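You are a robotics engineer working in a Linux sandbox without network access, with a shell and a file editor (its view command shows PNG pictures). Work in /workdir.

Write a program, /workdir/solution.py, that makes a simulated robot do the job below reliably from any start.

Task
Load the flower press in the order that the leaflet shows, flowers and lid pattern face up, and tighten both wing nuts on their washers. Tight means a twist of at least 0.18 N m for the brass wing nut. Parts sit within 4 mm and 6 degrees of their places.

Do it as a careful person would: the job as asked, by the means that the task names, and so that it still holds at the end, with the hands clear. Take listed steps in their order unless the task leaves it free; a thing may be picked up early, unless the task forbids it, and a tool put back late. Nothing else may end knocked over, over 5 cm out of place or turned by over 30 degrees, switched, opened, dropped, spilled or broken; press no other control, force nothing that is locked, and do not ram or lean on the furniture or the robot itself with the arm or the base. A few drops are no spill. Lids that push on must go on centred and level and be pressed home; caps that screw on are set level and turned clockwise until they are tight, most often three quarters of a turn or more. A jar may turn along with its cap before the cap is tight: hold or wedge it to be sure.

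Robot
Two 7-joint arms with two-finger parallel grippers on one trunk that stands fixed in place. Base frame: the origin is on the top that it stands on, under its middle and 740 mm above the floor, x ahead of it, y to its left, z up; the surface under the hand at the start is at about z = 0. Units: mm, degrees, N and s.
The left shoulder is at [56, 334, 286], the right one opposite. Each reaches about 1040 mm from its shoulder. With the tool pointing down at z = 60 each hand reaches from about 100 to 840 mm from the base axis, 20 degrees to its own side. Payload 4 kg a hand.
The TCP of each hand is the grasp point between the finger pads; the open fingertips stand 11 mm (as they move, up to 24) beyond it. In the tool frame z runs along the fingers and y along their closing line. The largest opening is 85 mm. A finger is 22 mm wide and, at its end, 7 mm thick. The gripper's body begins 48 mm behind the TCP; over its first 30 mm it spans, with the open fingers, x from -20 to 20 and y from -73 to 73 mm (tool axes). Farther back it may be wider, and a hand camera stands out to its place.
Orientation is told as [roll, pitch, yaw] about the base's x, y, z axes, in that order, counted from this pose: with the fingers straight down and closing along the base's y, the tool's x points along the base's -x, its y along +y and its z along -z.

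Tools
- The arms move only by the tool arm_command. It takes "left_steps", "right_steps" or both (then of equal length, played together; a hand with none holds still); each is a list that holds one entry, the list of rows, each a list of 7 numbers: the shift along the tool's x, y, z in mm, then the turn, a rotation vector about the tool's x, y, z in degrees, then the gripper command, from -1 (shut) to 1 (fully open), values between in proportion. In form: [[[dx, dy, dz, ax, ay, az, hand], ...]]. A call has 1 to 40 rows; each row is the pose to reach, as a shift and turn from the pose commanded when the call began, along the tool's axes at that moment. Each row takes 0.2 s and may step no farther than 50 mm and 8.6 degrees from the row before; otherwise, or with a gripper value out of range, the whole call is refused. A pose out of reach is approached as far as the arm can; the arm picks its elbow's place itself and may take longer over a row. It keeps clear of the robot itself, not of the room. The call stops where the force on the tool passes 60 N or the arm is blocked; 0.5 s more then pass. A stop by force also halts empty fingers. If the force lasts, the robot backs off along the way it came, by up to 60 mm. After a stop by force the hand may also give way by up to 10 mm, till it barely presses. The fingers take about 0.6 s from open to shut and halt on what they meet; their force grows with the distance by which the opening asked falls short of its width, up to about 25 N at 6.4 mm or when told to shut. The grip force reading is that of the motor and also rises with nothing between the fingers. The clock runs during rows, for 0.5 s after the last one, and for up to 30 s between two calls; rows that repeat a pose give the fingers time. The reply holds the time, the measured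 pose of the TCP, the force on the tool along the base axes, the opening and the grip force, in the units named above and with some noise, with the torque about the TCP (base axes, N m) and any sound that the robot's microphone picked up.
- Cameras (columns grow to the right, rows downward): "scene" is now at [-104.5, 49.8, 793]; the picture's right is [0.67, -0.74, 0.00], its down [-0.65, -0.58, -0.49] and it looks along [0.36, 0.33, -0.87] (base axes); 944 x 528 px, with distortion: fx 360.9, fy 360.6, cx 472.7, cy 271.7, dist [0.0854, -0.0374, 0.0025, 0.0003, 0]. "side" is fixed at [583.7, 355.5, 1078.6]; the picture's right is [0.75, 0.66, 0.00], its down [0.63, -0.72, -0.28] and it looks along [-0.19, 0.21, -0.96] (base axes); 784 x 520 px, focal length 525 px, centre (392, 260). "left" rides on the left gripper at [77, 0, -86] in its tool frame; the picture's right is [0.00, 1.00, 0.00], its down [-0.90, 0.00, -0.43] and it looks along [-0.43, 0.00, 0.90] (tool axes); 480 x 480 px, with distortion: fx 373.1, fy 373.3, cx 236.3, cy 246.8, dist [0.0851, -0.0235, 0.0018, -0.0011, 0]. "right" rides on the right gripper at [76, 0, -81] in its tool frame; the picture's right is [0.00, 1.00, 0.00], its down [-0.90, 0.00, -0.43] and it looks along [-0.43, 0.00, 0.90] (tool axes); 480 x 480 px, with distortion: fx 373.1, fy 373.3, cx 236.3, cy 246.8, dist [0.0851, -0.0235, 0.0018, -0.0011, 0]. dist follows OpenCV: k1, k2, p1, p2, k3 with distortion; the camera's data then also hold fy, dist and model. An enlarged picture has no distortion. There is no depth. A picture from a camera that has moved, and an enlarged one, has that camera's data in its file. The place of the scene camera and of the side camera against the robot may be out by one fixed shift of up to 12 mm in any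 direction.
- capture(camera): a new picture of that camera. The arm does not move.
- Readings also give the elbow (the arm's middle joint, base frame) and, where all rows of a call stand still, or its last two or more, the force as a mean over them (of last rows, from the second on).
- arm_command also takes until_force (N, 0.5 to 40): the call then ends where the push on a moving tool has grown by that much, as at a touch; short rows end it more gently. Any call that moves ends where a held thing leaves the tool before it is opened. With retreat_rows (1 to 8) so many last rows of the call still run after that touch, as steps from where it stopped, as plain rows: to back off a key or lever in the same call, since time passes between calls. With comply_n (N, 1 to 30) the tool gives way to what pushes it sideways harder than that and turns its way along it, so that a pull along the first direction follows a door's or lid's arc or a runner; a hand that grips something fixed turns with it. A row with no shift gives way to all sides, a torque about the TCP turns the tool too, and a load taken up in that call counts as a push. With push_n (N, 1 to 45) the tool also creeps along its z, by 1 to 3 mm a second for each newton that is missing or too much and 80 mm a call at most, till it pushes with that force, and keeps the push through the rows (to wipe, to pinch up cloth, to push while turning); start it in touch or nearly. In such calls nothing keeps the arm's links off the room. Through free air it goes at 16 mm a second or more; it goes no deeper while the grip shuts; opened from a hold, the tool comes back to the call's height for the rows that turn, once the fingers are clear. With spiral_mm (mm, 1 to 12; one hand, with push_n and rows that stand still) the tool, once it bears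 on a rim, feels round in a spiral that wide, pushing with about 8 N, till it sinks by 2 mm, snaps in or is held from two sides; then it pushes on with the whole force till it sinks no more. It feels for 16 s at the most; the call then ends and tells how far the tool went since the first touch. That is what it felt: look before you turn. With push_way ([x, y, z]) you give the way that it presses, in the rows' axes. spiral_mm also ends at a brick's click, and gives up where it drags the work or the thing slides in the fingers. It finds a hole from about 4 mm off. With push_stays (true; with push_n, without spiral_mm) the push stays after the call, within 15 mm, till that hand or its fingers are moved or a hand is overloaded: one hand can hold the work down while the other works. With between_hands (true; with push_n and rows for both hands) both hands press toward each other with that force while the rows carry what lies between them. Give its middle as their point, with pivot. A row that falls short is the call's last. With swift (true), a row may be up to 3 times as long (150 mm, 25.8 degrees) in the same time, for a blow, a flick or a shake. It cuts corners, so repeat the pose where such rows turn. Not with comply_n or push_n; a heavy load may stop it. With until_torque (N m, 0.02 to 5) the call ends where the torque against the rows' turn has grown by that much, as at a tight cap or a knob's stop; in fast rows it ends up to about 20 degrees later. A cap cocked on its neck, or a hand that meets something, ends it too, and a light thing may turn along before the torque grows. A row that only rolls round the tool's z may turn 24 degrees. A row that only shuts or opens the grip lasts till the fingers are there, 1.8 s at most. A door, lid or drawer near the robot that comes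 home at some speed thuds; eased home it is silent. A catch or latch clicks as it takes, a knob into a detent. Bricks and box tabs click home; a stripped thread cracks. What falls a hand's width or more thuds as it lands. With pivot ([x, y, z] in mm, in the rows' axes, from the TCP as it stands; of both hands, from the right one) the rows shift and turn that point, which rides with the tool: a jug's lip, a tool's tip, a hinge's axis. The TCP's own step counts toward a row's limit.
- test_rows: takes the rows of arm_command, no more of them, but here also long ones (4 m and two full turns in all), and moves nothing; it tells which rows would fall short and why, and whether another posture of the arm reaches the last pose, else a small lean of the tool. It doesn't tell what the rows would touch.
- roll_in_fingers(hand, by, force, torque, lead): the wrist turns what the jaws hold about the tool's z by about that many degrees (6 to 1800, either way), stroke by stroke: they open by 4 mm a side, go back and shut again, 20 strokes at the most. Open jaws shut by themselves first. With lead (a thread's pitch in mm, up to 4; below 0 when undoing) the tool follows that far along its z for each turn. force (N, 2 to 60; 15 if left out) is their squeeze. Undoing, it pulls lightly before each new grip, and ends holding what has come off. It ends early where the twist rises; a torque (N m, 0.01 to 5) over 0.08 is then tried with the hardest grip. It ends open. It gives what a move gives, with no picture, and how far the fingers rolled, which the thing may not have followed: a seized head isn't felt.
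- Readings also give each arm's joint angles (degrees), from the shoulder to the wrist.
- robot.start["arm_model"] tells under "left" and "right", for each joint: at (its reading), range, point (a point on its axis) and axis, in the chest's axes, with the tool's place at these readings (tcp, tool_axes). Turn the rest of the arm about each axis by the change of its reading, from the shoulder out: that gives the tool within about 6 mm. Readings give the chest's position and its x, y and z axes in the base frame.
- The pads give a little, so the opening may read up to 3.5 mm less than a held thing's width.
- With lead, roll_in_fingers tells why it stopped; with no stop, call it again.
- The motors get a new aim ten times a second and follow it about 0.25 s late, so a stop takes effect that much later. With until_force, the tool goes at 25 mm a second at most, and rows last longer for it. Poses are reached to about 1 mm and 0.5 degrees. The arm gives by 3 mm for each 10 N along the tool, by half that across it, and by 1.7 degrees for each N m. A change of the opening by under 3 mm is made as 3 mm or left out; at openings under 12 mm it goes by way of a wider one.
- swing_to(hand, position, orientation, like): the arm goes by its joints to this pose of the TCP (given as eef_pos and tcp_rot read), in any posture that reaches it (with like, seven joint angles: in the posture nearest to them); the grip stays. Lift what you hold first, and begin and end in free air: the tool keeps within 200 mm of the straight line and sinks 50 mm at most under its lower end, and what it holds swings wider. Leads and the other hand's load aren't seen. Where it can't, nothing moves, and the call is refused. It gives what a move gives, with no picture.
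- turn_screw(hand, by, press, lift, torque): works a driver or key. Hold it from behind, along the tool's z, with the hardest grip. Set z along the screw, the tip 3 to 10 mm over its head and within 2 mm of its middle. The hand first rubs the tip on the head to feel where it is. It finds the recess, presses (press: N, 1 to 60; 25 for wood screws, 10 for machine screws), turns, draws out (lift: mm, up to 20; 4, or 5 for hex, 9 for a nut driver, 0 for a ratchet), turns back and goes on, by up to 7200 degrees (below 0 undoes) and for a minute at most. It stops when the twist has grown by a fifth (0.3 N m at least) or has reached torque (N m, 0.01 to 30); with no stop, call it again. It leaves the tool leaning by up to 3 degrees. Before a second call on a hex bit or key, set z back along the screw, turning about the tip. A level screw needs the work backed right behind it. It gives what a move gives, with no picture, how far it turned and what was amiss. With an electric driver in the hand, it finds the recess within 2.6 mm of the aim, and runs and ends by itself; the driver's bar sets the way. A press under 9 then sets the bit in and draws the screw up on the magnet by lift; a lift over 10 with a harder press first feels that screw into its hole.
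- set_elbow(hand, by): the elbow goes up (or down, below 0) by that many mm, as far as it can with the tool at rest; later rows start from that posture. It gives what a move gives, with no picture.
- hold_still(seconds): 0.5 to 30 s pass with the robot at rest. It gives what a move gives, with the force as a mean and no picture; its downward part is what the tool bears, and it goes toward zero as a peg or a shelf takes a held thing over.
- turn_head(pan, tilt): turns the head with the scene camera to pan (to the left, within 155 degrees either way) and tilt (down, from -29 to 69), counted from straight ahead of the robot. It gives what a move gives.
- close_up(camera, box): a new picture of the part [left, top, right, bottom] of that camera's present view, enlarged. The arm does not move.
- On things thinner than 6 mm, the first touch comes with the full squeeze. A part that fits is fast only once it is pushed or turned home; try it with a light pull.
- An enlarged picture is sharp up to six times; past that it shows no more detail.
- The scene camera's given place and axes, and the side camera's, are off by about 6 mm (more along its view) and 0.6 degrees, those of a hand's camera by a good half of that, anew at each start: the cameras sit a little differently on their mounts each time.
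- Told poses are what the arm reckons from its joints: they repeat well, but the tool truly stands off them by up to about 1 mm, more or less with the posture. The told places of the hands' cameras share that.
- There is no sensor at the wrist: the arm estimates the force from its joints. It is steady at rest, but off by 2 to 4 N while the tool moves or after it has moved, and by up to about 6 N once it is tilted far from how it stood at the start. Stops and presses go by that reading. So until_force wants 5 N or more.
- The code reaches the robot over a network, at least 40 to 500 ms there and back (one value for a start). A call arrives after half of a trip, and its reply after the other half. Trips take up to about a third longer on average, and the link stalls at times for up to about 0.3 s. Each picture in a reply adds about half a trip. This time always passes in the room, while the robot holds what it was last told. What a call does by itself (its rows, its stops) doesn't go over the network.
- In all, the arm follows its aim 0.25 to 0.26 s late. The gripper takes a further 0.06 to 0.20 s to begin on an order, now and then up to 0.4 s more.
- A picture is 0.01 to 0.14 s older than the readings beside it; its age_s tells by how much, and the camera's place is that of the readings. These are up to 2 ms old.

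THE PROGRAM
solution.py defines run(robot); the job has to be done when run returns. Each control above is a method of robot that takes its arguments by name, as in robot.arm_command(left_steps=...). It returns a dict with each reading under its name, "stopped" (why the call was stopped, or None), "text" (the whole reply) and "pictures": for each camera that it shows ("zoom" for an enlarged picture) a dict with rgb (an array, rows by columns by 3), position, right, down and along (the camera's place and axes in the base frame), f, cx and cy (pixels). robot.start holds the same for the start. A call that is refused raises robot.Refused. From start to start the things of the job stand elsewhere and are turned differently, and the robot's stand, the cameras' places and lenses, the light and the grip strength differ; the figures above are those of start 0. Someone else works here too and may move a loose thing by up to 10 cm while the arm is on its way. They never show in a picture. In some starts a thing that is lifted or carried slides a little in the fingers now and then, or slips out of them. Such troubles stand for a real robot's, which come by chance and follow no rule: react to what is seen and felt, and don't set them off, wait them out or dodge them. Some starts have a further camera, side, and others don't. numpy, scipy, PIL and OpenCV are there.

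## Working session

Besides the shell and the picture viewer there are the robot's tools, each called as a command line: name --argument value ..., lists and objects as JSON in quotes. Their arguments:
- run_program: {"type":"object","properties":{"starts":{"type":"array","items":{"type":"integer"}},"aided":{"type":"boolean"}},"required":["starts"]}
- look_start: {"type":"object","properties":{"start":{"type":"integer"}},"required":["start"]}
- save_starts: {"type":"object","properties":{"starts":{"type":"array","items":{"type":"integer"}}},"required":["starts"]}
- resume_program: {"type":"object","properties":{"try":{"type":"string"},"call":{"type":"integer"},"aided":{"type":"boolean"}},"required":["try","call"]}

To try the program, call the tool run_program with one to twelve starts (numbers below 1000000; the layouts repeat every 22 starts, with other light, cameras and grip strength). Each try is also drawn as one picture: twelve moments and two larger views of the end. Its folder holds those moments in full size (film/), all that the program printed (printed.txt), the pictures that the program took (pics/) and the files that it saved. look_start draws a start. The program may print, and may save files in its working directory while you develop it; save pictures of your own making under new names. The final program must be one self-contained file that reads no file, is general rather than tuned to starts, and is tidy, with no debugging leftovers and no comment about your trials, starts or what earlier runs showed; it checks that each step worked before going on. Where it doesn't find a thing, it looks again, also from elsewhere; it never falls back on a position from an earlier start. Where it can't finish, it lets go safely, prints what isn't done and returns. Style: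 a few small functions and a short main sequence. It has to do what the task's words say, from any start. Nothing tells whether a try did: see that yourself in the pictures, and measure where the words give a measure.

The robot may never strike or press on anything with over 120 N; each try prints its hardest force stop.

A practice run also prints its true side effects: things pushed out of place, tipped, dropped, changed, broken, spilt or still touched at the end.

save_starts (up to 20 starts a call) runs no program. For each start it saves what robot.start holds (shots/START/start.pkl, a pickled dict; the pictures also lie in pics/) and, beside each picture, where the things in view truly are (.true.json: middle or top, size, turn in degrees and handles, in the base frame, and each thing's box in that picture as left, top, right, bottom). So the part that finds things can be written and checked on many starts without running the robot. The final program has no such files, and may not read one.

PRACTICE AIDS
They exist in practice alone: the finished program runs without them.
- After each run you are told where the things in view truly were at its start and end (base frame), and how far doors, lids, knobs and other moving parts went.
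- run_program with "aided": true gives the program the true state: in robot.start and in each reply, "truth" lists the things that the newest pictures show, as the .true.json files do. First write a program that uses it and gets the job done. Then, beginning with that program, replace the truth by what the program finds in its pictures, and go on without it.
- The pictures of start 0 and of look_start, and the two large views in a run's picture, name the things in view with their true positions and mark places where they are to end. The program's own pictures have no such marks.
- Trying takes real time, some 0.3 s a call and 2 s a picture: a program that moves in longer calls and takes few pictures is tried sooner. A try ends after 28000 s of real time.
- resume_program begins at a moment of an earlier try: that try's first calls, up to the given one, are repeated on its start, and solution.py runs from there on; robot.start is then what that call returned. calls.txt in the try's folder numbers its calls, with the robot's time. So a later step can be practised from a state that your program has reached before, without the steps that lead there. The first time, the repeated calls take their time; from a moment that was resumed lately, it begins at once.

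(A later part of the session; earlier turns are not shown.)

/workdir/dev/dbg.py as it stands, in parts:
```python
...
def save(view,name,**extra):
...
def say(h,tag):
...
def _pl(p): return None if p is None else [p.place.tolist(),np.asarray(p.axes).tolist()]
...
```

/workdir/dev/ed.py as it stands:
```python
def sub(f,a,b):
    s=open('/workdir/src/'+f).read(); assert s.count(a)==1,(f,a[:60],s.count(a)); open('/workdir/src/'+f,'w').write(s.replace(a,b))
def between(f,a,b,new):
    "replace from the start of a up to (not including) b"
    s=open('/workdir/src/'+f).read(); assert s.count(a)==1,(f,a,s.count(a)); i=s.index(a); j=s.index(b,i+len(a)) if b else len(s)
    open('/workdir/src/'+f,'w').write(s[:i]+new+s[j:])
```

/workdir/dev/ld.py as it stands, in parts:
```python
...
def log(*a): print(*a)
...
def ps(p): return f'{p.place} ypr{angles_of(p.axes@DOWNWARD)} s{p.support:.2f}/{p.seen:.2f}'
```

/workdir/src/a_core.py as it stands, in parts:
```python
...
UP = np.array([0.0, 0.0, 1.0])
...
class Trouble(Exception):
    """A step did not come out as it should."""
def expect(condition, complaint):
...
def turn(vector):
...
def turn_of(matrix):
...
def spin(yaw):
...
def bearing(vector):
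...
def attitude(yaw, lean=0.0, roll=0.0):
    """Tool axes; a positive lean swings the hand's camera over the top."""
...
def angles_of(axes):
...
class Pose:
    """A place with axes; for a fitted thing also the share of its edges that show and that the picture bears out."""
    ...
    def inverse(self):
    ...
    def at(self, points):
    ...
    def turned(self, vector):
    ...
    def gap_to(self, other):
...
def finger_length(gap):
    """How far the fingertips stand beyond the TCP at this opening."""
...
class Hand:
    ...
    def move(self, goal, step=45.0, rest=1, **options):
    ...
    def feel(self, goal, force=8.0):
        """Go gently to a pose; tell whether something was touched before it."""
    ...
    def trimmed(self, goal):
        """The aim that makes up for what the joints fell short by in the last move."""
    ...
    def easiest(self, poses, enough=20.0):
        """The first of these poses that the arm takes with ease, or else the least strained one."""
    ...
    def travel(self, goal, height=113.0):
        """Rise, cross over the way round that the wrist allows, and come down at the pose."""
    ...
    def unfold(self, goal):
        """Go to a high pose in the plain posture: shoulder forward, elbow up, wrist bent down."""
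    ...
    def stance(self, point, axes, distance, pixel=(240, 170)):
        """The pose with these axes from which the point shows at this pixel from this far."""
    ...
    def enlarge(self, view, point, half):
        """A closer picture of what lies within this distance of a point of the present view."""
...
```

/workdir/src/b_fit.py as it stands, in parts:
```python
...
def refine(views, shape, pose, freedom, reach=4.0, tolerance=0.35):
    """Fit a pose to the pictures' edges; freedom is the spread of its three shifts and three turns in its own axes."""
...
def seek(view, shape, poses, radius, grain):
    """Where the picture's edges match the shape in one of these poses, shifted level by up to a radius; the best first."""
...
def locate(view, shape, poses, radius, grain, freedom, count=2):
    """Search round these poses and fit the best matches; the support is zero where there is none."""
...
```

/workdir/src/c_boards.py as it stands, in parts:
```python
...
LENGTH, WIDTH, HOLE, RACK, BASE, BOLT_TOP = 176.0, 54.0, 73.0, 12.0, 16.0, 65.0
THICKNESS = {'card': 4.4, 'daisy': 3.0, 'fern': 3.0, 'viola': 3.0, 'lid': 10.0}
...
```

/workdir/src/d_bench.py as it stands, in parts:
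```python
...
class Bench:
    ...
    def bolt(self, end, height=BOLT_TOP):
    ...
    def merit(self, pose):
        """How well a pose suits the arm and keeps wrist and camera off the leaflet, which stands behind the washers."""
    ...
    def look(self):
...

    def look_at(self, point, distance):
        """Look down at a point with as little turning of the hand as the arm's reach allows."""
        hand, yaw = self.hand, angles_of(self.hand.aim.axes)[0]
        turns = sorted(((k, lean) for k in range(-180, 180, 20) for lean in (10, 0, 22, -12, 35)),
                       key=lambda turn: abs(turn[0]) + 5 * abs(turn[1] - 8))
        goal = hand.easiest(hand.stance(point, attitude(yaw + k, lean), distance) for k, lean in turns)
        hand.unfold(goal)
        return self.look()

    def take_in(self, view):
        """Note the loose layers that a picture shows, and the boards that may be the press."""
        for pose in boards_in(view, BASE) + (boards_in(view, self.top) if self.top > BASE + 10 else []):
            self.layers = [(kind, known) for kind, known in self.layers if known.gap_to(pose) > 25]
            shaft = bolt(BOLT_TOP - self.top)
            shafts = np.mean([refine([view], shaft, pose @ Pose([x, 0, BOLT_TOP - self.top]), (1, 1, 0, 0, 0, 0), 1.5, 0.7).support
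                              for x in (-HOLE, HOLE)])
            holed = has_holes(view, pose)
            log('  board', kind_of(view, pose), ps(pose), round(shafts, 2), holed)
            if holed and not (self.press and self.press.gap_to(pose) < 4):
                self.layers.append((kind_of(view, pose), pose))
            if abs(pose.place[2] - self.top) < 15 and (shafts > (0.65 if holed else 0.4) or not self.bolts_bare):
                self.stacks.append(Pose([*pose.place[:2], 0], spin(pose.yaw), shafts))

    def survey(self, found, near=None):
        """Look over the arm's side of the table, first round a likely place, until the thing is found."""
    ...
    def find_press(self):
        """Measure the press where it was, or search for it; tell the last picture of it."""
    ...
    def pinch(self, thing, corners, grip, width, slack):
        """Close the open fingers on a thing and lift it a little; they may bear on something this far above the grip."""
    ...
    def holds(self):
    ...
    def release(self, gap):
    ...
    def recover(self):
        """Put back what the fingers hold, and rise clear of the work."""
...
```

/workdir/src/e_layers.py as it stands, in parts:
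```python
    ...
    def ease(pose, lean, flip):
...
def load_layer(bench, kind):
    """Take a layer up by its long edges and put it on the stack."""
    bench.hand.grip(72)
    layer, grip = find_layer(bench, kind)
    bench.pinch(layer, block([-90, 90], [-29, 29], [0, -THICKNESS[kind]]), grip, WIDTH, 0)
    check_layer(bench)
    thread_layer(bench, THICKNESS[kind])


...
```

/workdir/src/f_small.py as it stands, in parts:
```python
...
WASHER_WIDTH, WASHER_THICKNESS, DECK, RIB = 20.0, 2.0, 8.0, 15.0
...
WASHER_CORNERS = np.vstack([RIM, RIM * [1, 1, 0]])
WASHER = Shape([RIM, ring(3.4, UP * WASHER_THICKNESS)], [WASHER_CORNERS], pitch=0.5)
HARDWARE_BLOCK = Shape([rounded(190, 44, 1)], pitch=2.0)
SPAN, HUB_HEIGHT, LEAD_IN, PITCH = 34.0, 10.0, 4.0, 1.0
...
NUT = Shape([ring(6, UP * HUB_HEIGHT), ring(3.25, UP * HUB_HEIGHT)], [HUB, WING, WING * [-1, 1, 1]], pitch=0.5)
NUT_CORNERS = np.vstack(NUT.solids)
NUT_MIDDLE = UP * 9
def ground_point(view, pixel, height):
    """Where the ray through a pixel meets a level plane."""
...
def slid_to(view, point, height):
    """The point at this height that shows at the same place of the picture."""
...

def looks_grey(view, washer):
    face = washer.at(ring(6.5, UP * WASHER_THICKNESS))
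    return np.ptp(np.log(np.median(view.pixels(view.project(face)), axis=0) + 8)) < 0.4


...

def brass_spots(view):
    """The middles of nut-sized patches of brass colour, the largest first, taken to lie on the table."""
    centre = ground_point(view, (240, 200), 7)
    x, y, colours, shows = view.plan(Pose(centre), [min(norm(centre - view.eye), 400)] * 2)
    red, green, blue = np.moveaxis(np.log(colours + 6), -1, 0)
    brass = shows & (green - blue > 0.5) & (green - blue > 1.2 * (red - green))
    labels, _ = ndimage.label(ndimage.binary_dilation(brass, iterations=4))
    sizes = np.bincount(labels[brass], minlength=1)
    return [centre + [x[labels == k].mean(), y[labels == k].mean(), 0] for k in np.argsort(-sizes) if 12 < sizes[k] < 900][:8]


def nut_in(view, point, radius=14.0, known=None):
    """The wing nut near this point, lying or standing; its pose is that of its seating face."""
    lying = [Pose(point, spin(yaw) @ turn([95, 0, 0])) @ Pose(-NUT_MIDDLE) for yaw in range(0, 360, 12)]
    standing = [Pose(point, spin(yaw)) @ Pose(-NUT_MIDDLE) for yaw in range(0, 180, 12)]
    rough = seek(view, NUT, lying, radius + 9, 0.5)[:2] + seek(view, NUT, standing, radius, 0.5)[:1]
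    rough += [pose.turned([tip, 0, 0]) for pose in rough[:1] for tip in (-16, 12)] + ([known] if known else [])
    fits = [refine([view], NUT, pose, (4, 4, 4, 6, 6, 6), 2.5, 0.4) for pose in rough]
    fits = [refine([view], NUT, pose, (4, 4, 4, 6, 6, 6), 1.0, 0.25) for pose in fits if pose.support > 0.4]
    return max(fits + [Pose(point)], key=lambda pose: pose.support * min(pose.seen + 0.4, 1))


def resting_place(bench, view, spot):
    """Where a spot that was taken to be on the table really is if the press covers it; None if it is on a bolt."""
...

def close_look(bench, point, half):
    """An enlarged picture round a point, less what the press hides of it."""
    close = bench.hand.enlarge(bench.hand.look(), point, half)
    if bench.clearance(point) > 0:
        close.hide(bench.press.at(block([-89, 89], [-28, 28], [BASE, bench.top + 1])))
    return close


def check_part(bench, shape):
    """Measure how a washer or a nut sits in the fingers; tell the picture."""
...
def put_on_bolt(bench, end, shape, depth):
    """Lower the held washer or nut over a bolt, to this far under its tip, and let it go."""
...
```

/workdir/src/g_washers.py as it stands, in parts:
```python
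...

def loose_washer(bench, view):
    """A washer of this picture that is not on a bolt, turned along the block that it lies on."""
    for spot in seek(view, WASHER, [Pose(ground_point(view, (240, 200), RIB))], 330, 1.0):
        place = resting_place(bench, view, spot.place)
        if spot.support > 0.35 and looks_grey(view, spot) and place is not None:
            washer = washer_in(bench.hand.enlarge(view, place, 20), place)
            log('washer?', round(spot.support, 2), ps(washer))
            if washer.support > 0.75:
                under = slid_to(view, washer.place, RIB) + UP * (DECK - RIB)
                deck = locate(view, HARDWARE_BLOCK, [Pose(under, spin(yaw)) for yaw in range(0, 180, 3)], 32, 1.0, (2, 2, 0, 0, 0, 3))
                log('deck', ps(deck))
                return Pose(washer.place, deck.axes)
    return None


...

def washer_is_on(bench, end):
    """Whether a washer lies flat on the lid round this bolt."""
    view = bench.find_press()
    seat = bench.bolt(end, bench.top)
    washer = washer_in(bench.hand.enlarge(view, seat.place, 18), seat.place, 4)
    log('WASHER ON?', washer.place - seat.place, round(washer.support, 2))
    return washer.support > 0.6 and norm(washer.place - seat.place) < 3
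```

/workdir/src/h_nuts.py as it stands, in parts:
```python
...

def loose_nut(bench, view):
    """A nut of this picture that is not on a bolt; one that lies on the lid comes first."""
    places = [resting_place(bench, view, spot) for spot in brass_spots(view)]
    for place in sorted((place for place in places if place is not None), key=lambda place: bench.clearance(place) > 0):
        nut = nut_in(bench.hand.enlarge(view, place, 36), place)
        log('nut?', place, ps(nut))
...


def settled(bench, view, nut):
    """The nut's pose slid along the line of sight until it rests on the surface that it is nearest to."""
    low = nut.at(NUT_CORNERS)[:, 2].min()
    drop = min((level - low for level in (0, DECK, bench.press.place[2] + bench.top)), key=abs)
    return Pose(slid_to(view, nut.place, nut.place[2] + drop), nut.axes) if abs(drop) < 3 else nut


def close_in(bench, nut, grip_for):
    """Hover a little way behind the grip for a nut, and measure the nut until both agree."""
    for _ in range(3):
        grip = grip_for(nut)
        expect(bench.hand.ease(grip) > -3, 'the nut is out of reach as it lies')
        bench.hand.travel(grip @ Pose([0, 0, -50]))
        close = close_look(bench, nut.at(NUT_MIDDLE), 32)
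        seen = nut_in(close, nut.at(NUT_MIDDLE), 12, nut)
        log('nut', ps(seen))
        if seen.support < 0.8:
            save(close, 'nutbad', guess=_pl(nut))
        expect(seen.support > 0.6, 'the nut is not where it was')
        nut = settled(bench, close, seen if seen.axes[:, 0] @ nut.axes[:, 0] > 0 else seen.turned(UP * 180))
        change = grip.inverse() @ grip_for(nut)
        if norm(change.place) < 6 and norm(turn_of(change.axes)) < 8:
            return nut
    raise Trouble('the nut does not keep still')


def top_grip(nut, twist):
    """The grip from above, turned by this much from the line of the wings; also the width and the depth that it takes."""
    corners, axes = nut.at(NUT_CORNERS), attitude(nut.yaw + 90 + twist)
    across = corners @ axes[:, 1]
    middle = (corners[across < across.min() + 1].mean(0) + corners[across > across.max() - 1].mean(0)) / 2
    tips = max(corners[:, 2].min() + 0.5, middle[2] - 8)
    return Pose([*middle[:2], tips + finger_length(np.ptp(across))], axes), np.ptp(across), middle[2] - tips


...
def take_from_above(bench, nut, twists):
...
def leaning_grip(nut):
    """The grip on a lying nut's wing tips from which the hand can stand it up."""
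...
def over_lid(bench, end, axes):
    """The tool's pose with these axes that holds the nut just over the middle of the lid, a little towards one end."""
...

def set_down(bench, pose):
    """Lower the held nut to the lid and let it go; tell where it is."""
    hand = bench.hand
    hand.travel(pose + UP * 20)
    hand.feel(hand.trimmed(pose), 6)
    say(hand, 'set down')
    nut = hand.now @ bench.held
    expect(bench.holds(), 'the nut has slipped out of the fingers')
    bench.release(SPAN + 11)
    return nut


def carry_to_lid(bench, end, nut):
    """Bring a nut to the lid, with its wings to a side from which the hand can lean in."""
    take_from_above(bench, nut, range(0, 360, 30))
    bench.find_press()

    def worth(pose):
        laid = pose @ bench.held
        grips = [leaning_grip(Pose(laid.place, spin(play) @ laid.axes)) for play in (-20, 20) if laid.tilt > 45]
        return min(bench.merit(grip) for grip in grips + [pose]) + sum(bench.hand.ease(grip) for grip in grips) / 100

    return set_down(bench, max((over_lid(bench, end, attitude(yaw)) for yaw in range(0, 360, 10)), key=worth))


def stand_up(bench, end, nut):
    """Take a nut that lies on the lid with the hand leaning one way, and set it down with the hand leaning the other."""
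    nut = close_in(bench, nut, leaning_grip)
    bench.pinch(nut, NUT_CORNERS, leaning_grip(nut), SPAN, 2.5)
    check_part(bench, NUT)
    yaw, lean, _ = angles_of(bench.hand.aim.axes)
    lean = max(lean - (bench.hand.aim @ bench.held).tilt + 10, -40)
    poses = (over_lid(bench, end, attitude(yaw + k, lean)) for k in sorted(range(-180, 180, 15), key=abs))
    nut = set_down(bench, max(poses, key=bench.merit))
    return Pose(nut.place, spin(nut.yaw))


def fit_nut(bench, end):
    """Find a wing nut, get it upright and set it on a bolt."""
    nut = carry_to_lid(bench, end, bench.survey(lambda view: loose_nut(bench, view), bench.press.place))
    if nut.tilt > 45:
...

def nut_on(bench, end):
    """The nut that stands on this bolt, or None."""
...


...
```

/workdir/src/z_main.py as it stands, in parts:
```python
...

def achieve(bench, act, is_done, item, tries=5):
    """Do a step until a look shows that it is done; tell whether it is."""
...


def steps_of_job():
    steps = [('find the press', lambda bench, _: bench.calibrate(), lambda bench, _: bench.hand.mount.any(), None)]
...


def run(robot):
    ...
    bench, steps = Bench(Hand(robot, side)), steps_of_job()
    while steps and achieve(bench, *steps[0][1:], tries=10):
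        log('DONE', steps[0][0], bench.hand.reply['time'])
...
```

```bash
cd /workdir
python - <<'E'
exec(open('dev/ed.py').read())
# second looks
between('d_bench.py','    def look_at(self, point, distance):','    def take_in','''    def look_at(self, point, distance, not_from=None):
        """Look down at a point with as little turning of the hand as the arm's reach allows, but not from near this eye."""
        hand, yaw = self.hand, angles_of(self.hand.aim.axes)[0]
        turns = sorted(((k, lean) for k in range(-180, 180, 20) for lean in (10, 0, 22, -12, 35)),
                       key=lambda turn: abs(turn[0]) + 5 * abs(turn[1] - 8))
        stances = [hand.stance(point, attitude(yaw + k, lean), distance) for k, lean in turns]
        if not_from is not None:
            old_eye = point + (not_from - point) * distance / norm(not_from - point)
            stances = [pose for pose in stances if norm(pose.at(hand.camera.place) - old_eye) > distance / 4]
        hand.unfold(hand.easiest(stances))
        return self.look()

''')
between('f_small.py','def looks_grey(view, washer):','def brass_spots','''def washer_spots(view):
    """Places where the picture shows a ring of a washer's size, taken to lie as high as the washers' ribs."""
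    spots = seek(view, WASHER, [Pose(ground_point(view, (240, 200), RIB))], 330, 1.0)
    return [spot.place for spot in spots if spot.support > 0.35][:6]


def washer_in(view, point, radius=8.0):
    """The steel washer near this point, level or tipped; its pose is that of its underside."""
    tipped = [Pose(point, turn(spin(yaw) @ [tilt, 0, 0])) for yaw in range(0, 360, 45) for tilt in (22, 40)]
    for poses, play in (([Pose(point)], 0), (tipped, 12)):
        pose = locate(view, WASHER, poses, radius, 0.4, (2, 2, 6, play, play, 0))
        pose = refine([view], WASHER, pose, (1, 1, 6, play, play, 0), 0.8, 0.2) if pose.support else pose
        if pose.support > 0.75:
            break
    return pose


''')
sub('f_small.py',"    return [centre + [x[labels == k].mean(), y[labels == k].mean(), 0] for k in np.argsort(-sizes) if 12 < sizes[k] < 900][:8]","    return [centre + [x[labels == k].mean(), y[labels == k].mean(), 0] for k in np.argsort(-sizes) if 12 < sizes[k] < 900][:8]")
between('f_small.py','    lying = [Pose(point, spin(yaw) @ turn([95','    fits = [refine([view], NUT, pose, (4, 4, 4, 6, 6, 6), 2.5','''    rough = [known] if known else []
    for tilt, count in ((95, 2), (117, 1), (0, 1)):
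        poses = [Pose(point, spin(yaw) @ turn([tilt, 0, 0])) @ Pose(-NUT_MIDDLE) for yaw in range(0, 360 if tilt else 180, 12)]
        found = seek(view, NUT, poses, radius + 9 * (tilt > 0), 0.5)[:count]
        rough += found + [pose.turned([-18, 0, 0]) for pose in found[:1] if tilt == 95]
''')
sub('f_small.py','def close_look(bench, point, half):','''def find_part(bench, spots_in, part_in, middle, half):
    """Search for a loose washer or nut; tell its pose and the last picture of it.

    It has to show at one place from two sides, which its likeness on the leaflet does not."""
    hand = bench.hand

    def found(view):
        part, places = Pose(UP), [resting_place(bench, view, spot) for spot in spots_in(view)]
        for place in sorted((place for place in places if place is not None), key=bench.clearance):
            if part.support < 0.8:
                part = max(part, part_in(hand.enlarge(view, place, half), place), key=lambda pose: pose.support)
                log('part?', place, ps(part))
        if part.support < 0.55:
            return None
        view = bench.look_at(part.at(middle), 450, view.eye)
        again = part_in(hand.enlarge(view, part.at(middle), half), part.at(middle))
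        log('again', ps(again))
        return (again, view) if again.support > 0.72 and again.gap_to(part) < 11 and again.place[2] < BOLT_TOP + 15 else None

    return bench.survey(found, bench.press.place)


def close_look(bench, point, half):''')
between('g_washers.py','def loose_washer(bench, view):','def washer_is_on','''def closing_line(view, washer):
    """The bearing along which the fingers get past a washer's rim: its level diameter, or else across the rib under it."""
    if washer.tilt > 10:
        return bearing(np.cross(UP, washer.axes[:, 2]))
    under = slid_to(view, washer.place, RIB) + UP * (DECK - RIB)
    deck = locate(view, HARDWARE_BLOCK, [Pose(under, spin(yaw)) for yaw in range(0, 180, 3)], 32, 1.0, (2, 2, 0, 0, 0, 3))
    log('deck', ps(deck))
    return deck.yaw


def rim_grip(washer, line):
    return Pose(washer.place + UP * (finger_length(WASHER_WIDTH) - 4), attitude(line + 90))


def fit_washer(bench, end):
    """Find a washer, take it by its rim and put it on a bolt."""
    hand = bench.hand
    hand.grip(WASHER_WIDTH + 12)
    washer, view = find_part(bench, washer_spots, washer_in, UP, 22)
    if not bench.open_side.any():
        way = (bench.press.place - washer.place) * [1, 1, 0]
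        bench.open_side = way / norm(way)
    line = max(closing_line(view, washer) + np.array([0, 180]), key=lambda line: bench.merit(rim_grip(washer, line)))
    hand.travel(rim_grip(washer, line) @ Pose([0, 0, -50]))
    washer = washer_in(close_look(bench, washer.place, 22), washer.place, 10)
    log('washer', ps(washer))
    expect(washer.support > 0.7, 'the washer is not where it was')
    bench.pinch(washer, WASHER_CORNERS, rim_grip(washer, line), WASHER_WIDTH, 3.5)
    check_part(bench, WASHER)
    put_on_bolt(bench, end, WASHER, BOLT_TOP - bench.top - 5)


''')
sub('g_washers.py',"return washer.support > 0.6 and norm(washer.place - seat.place) < 3","return washer.support > 0.6 and washer.tilt < 10 and norm(washer.place - seat.place) < 3")
between('h_nuts.py','def loose_nut(bench, view):','def top_grip','''def settled(bench, view, nut):
    """The nut's pose slid along the line of sight until it rests on the surface that it is nearest to."""
    low = nut.at(NUT_CORNERS)[:, 2].min()
    drop = min((level - low for level in (0, DECK, bench.press.place[2] + bench.top)), key=abs)
    return Pose(slid_to(view, nut.place, nut.place[2] + drop), nut.axes) if abs(drop) < 3 else nut


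def measure_nut(bench, nut):
    """The loose nut near this pose, seen from where the hand is."""
    close = close_look(bench, nut.at(NUT_MIDDLE), 32)
    seen = nut_in(close, nut.at(NUT_MIDDLE), 12, nut)
    log('nut', ps(seen))
    if seen.support < 0.8:
        save(close, 'nutbad', guess=_pl(nut))
    expect(seen.support > 0.6, 'the nut is not where it was')
    return settled(bench, close, seen if seen.axes[:, 0] @ nut.axes[:, 0] > 0 else seen.turned(UP * 180))


def close_in(bench, nut, grip_for):
    """Hover a little way behind the grip for a nut, and measure the nut until both agree."""
    for _ in range(3):
        grip = grip_for(nut)
        expect(bench.hand.ease(grip) > -3, 'the nut is out of reach as it lies')
        bench.hand.travel(grip @ Pose([0, 0, -50]))
        nut = measure_nut(bench, nut)
        change = grip.inverse() @ grip_for(nut)
        if norm(change.place) < 6 and norm(turn_of(change.axes)) < 8:
            return nut
        expect(norm(turn_of(change.axes)) < 30, 'the nut does not lie as it did')
    raise Trouble('the nut does not keep still')


''')
between('h_nuts.py','def set_down(bench, pose):','def nut_on','''def set_down(bench, pose):
    """Lower the held nut to the lid, let it go and draw back; tell how it was laid and how it lies."""
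    hand = bench.hand
    hand.travel(pose + UP * 20)
    hand.feel(hand.trimmed(pose), 6)
    say(hand, 'set down')
    expect(bench.holds(), 'the nut has slipped out of the fingers')
    laid = hand.now @ bench.held
    bench.release(SPAN + 11)
    hand.move(hand.aim @ Pose([0, 0, -45]), step=15)
    return laid, measure_nut(bench, laid)


def lay_on_lid(bench, end, nut):
    """Bring a nut to the lid: upright, or lying with its wings level and to a side from which the hand can lean in."""
    def worth(pose):
        laid = pose @ bench.held
        grips = [leaning_grip(Pose(laid.place, spin(play) @ laid.axes)) for play in (-20, 20) if laid.tilt > 45]
        return min(bench.merit(grip) for grip in grips + [pose]) + sum(bench.hand.ease(grip) for grip in grips) / 100

    for _ in range(4):
        take_from_above(bench, nut, range(0, 360, 30))
        bench.find_press()
        held = Pose([0, 0, 0], attitude(0)) @ bench.held
        lean = np.clip(held.tilt - 92, 0, 30) * -np.sign(held.axes[0, 2]) if bench.hand.gap > SPAN - 2 else 0
        laid, nut = set_down(bench, max((over_lid(bench, end, attitude(yaw, lean)) for yaw in range(0, 360, 10)), key=worth))
        if nut.tilt < 15 or nut.tilt < 104 and nut.axes[:, 2] @ laid.axes[:, 2] > 0.93:
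            return nut
    raise Trouble('the nut does not lie as it is laid')


def stand_up(bench, end, nut):
    """Take a nut that lies on the lid with the hand leaning one way, and set it down with the hand leaning the other."""
    nut = close_in(bench, nut, leaning_grip)
    bench.pinch(nut, NUT_CORNERS, leaning_grip(nut), SPAN, 2.5)
    check_part(bench, NUT)
    yaw, lean, _ = angles_of(bench.hand.aim.axes)
    lean = max(lean - (bench.hand.aim @ bench.held).tilt + 10, -40)
    poses = (over_lid(bench, end, attitude(yaw + k, lean)) for k in sorted(range(-180, 180, 15), key=abs))
    _, nut = set_down(bench, max(poses, key=bench.merit))
    expect(nut.tilt < 15, 'the nut did not stay upright')
    return nut


def fit_nut(bench, end):
    """Find a wing nut, get it upright and set it on a bolt."""
    nut, _ = find_part(bench, brass_spots, nut_in, NUT_MIDDLE, 36)
    nut = lay_on_lid(bench, end, nut)
    take_from_above(bench, stand_up(bench, end, nut) if nut.tilt > 45 else nut, (0, 180))
    check_part(bench, NUT)
    expect((bench.hand.aim @ bench.held).tilt < 15, 'the nut did not stay upright')
    bench.bolts_bare = False
    put_on_bolt(bench, end, NUT, LEAD_IN - 0.4)


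''')
sub('e_layers.py',"grip, WIDTH, 0)","grip, WIDTH, THICKNESS[kind] - 1)")
between('z_main.py','def achieve(','def steps_of_job','''def attempt(bench, step, item):
    """What a step tells; if it goes wrong, the hand lets go safely and nothing is told."""
    try:
        return step(bench, item)
    except (Trouble, bench.hand.robot.Refused) as trouble:
        print(f'Trying again: {trouble}.')
        log('TROUBLE', trouble, bench.hand.reply['time'], bench.hand.reply['stopped'])
        with contextlib.suppress(Trouble, bench.hand.robot.Refused):
            bench.recover()
        return None


def achieve(bench, act, is_done, item, tries=7):
    """Do a step until a look shows that it is done; tell whether it is."""
    for _ in range(tries):
        attempt(bench, act, item)
        if attempt(bench, is_done, item):
            return True
    return False


''')
sub('z_main.py',"*steps[0][1:], tries=10)","*steps[0][1:])")
E
cat > dev/t31.py <<'E'
exec(open('dev/ld.py').read())
# sign check of the laying lean
for flip in (0,180):
    nut=Pose([0,0,7],spin(20)@turn([117,0,0]));g=top_grip(nut,flip)[0];H=g.inverse()@nut
    held=Pose([0,0,0],attitude(0))@H
    lean=np.clip(held.tilt-92,0,30)*-np.sign(held.axes[0,2])
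    print(lean,(Pose([0,0,0],attitude(40,lean))@H).tilt)
E
python dev/t31.py; python dev/mk.py -
```

```text
25.0 92.0
-25.0 92.0
```

```bash
cd /workdir; ls; wc -l src/*.py solution.py
```

```text
dev
old
pics
runs
shots
solution.py
src
start0
view
   309 src/a_core.py
   105 src/b_fit.py
   112 src/c_boards.py
   185 src/d_bench.py
   106 src/e_layers.py
   141 src/f_small.py
    43 src/g_washers.py
   255 src/h_nuts.py
    43 src/z_main.py
  1335 solution.py
  2634 total
```

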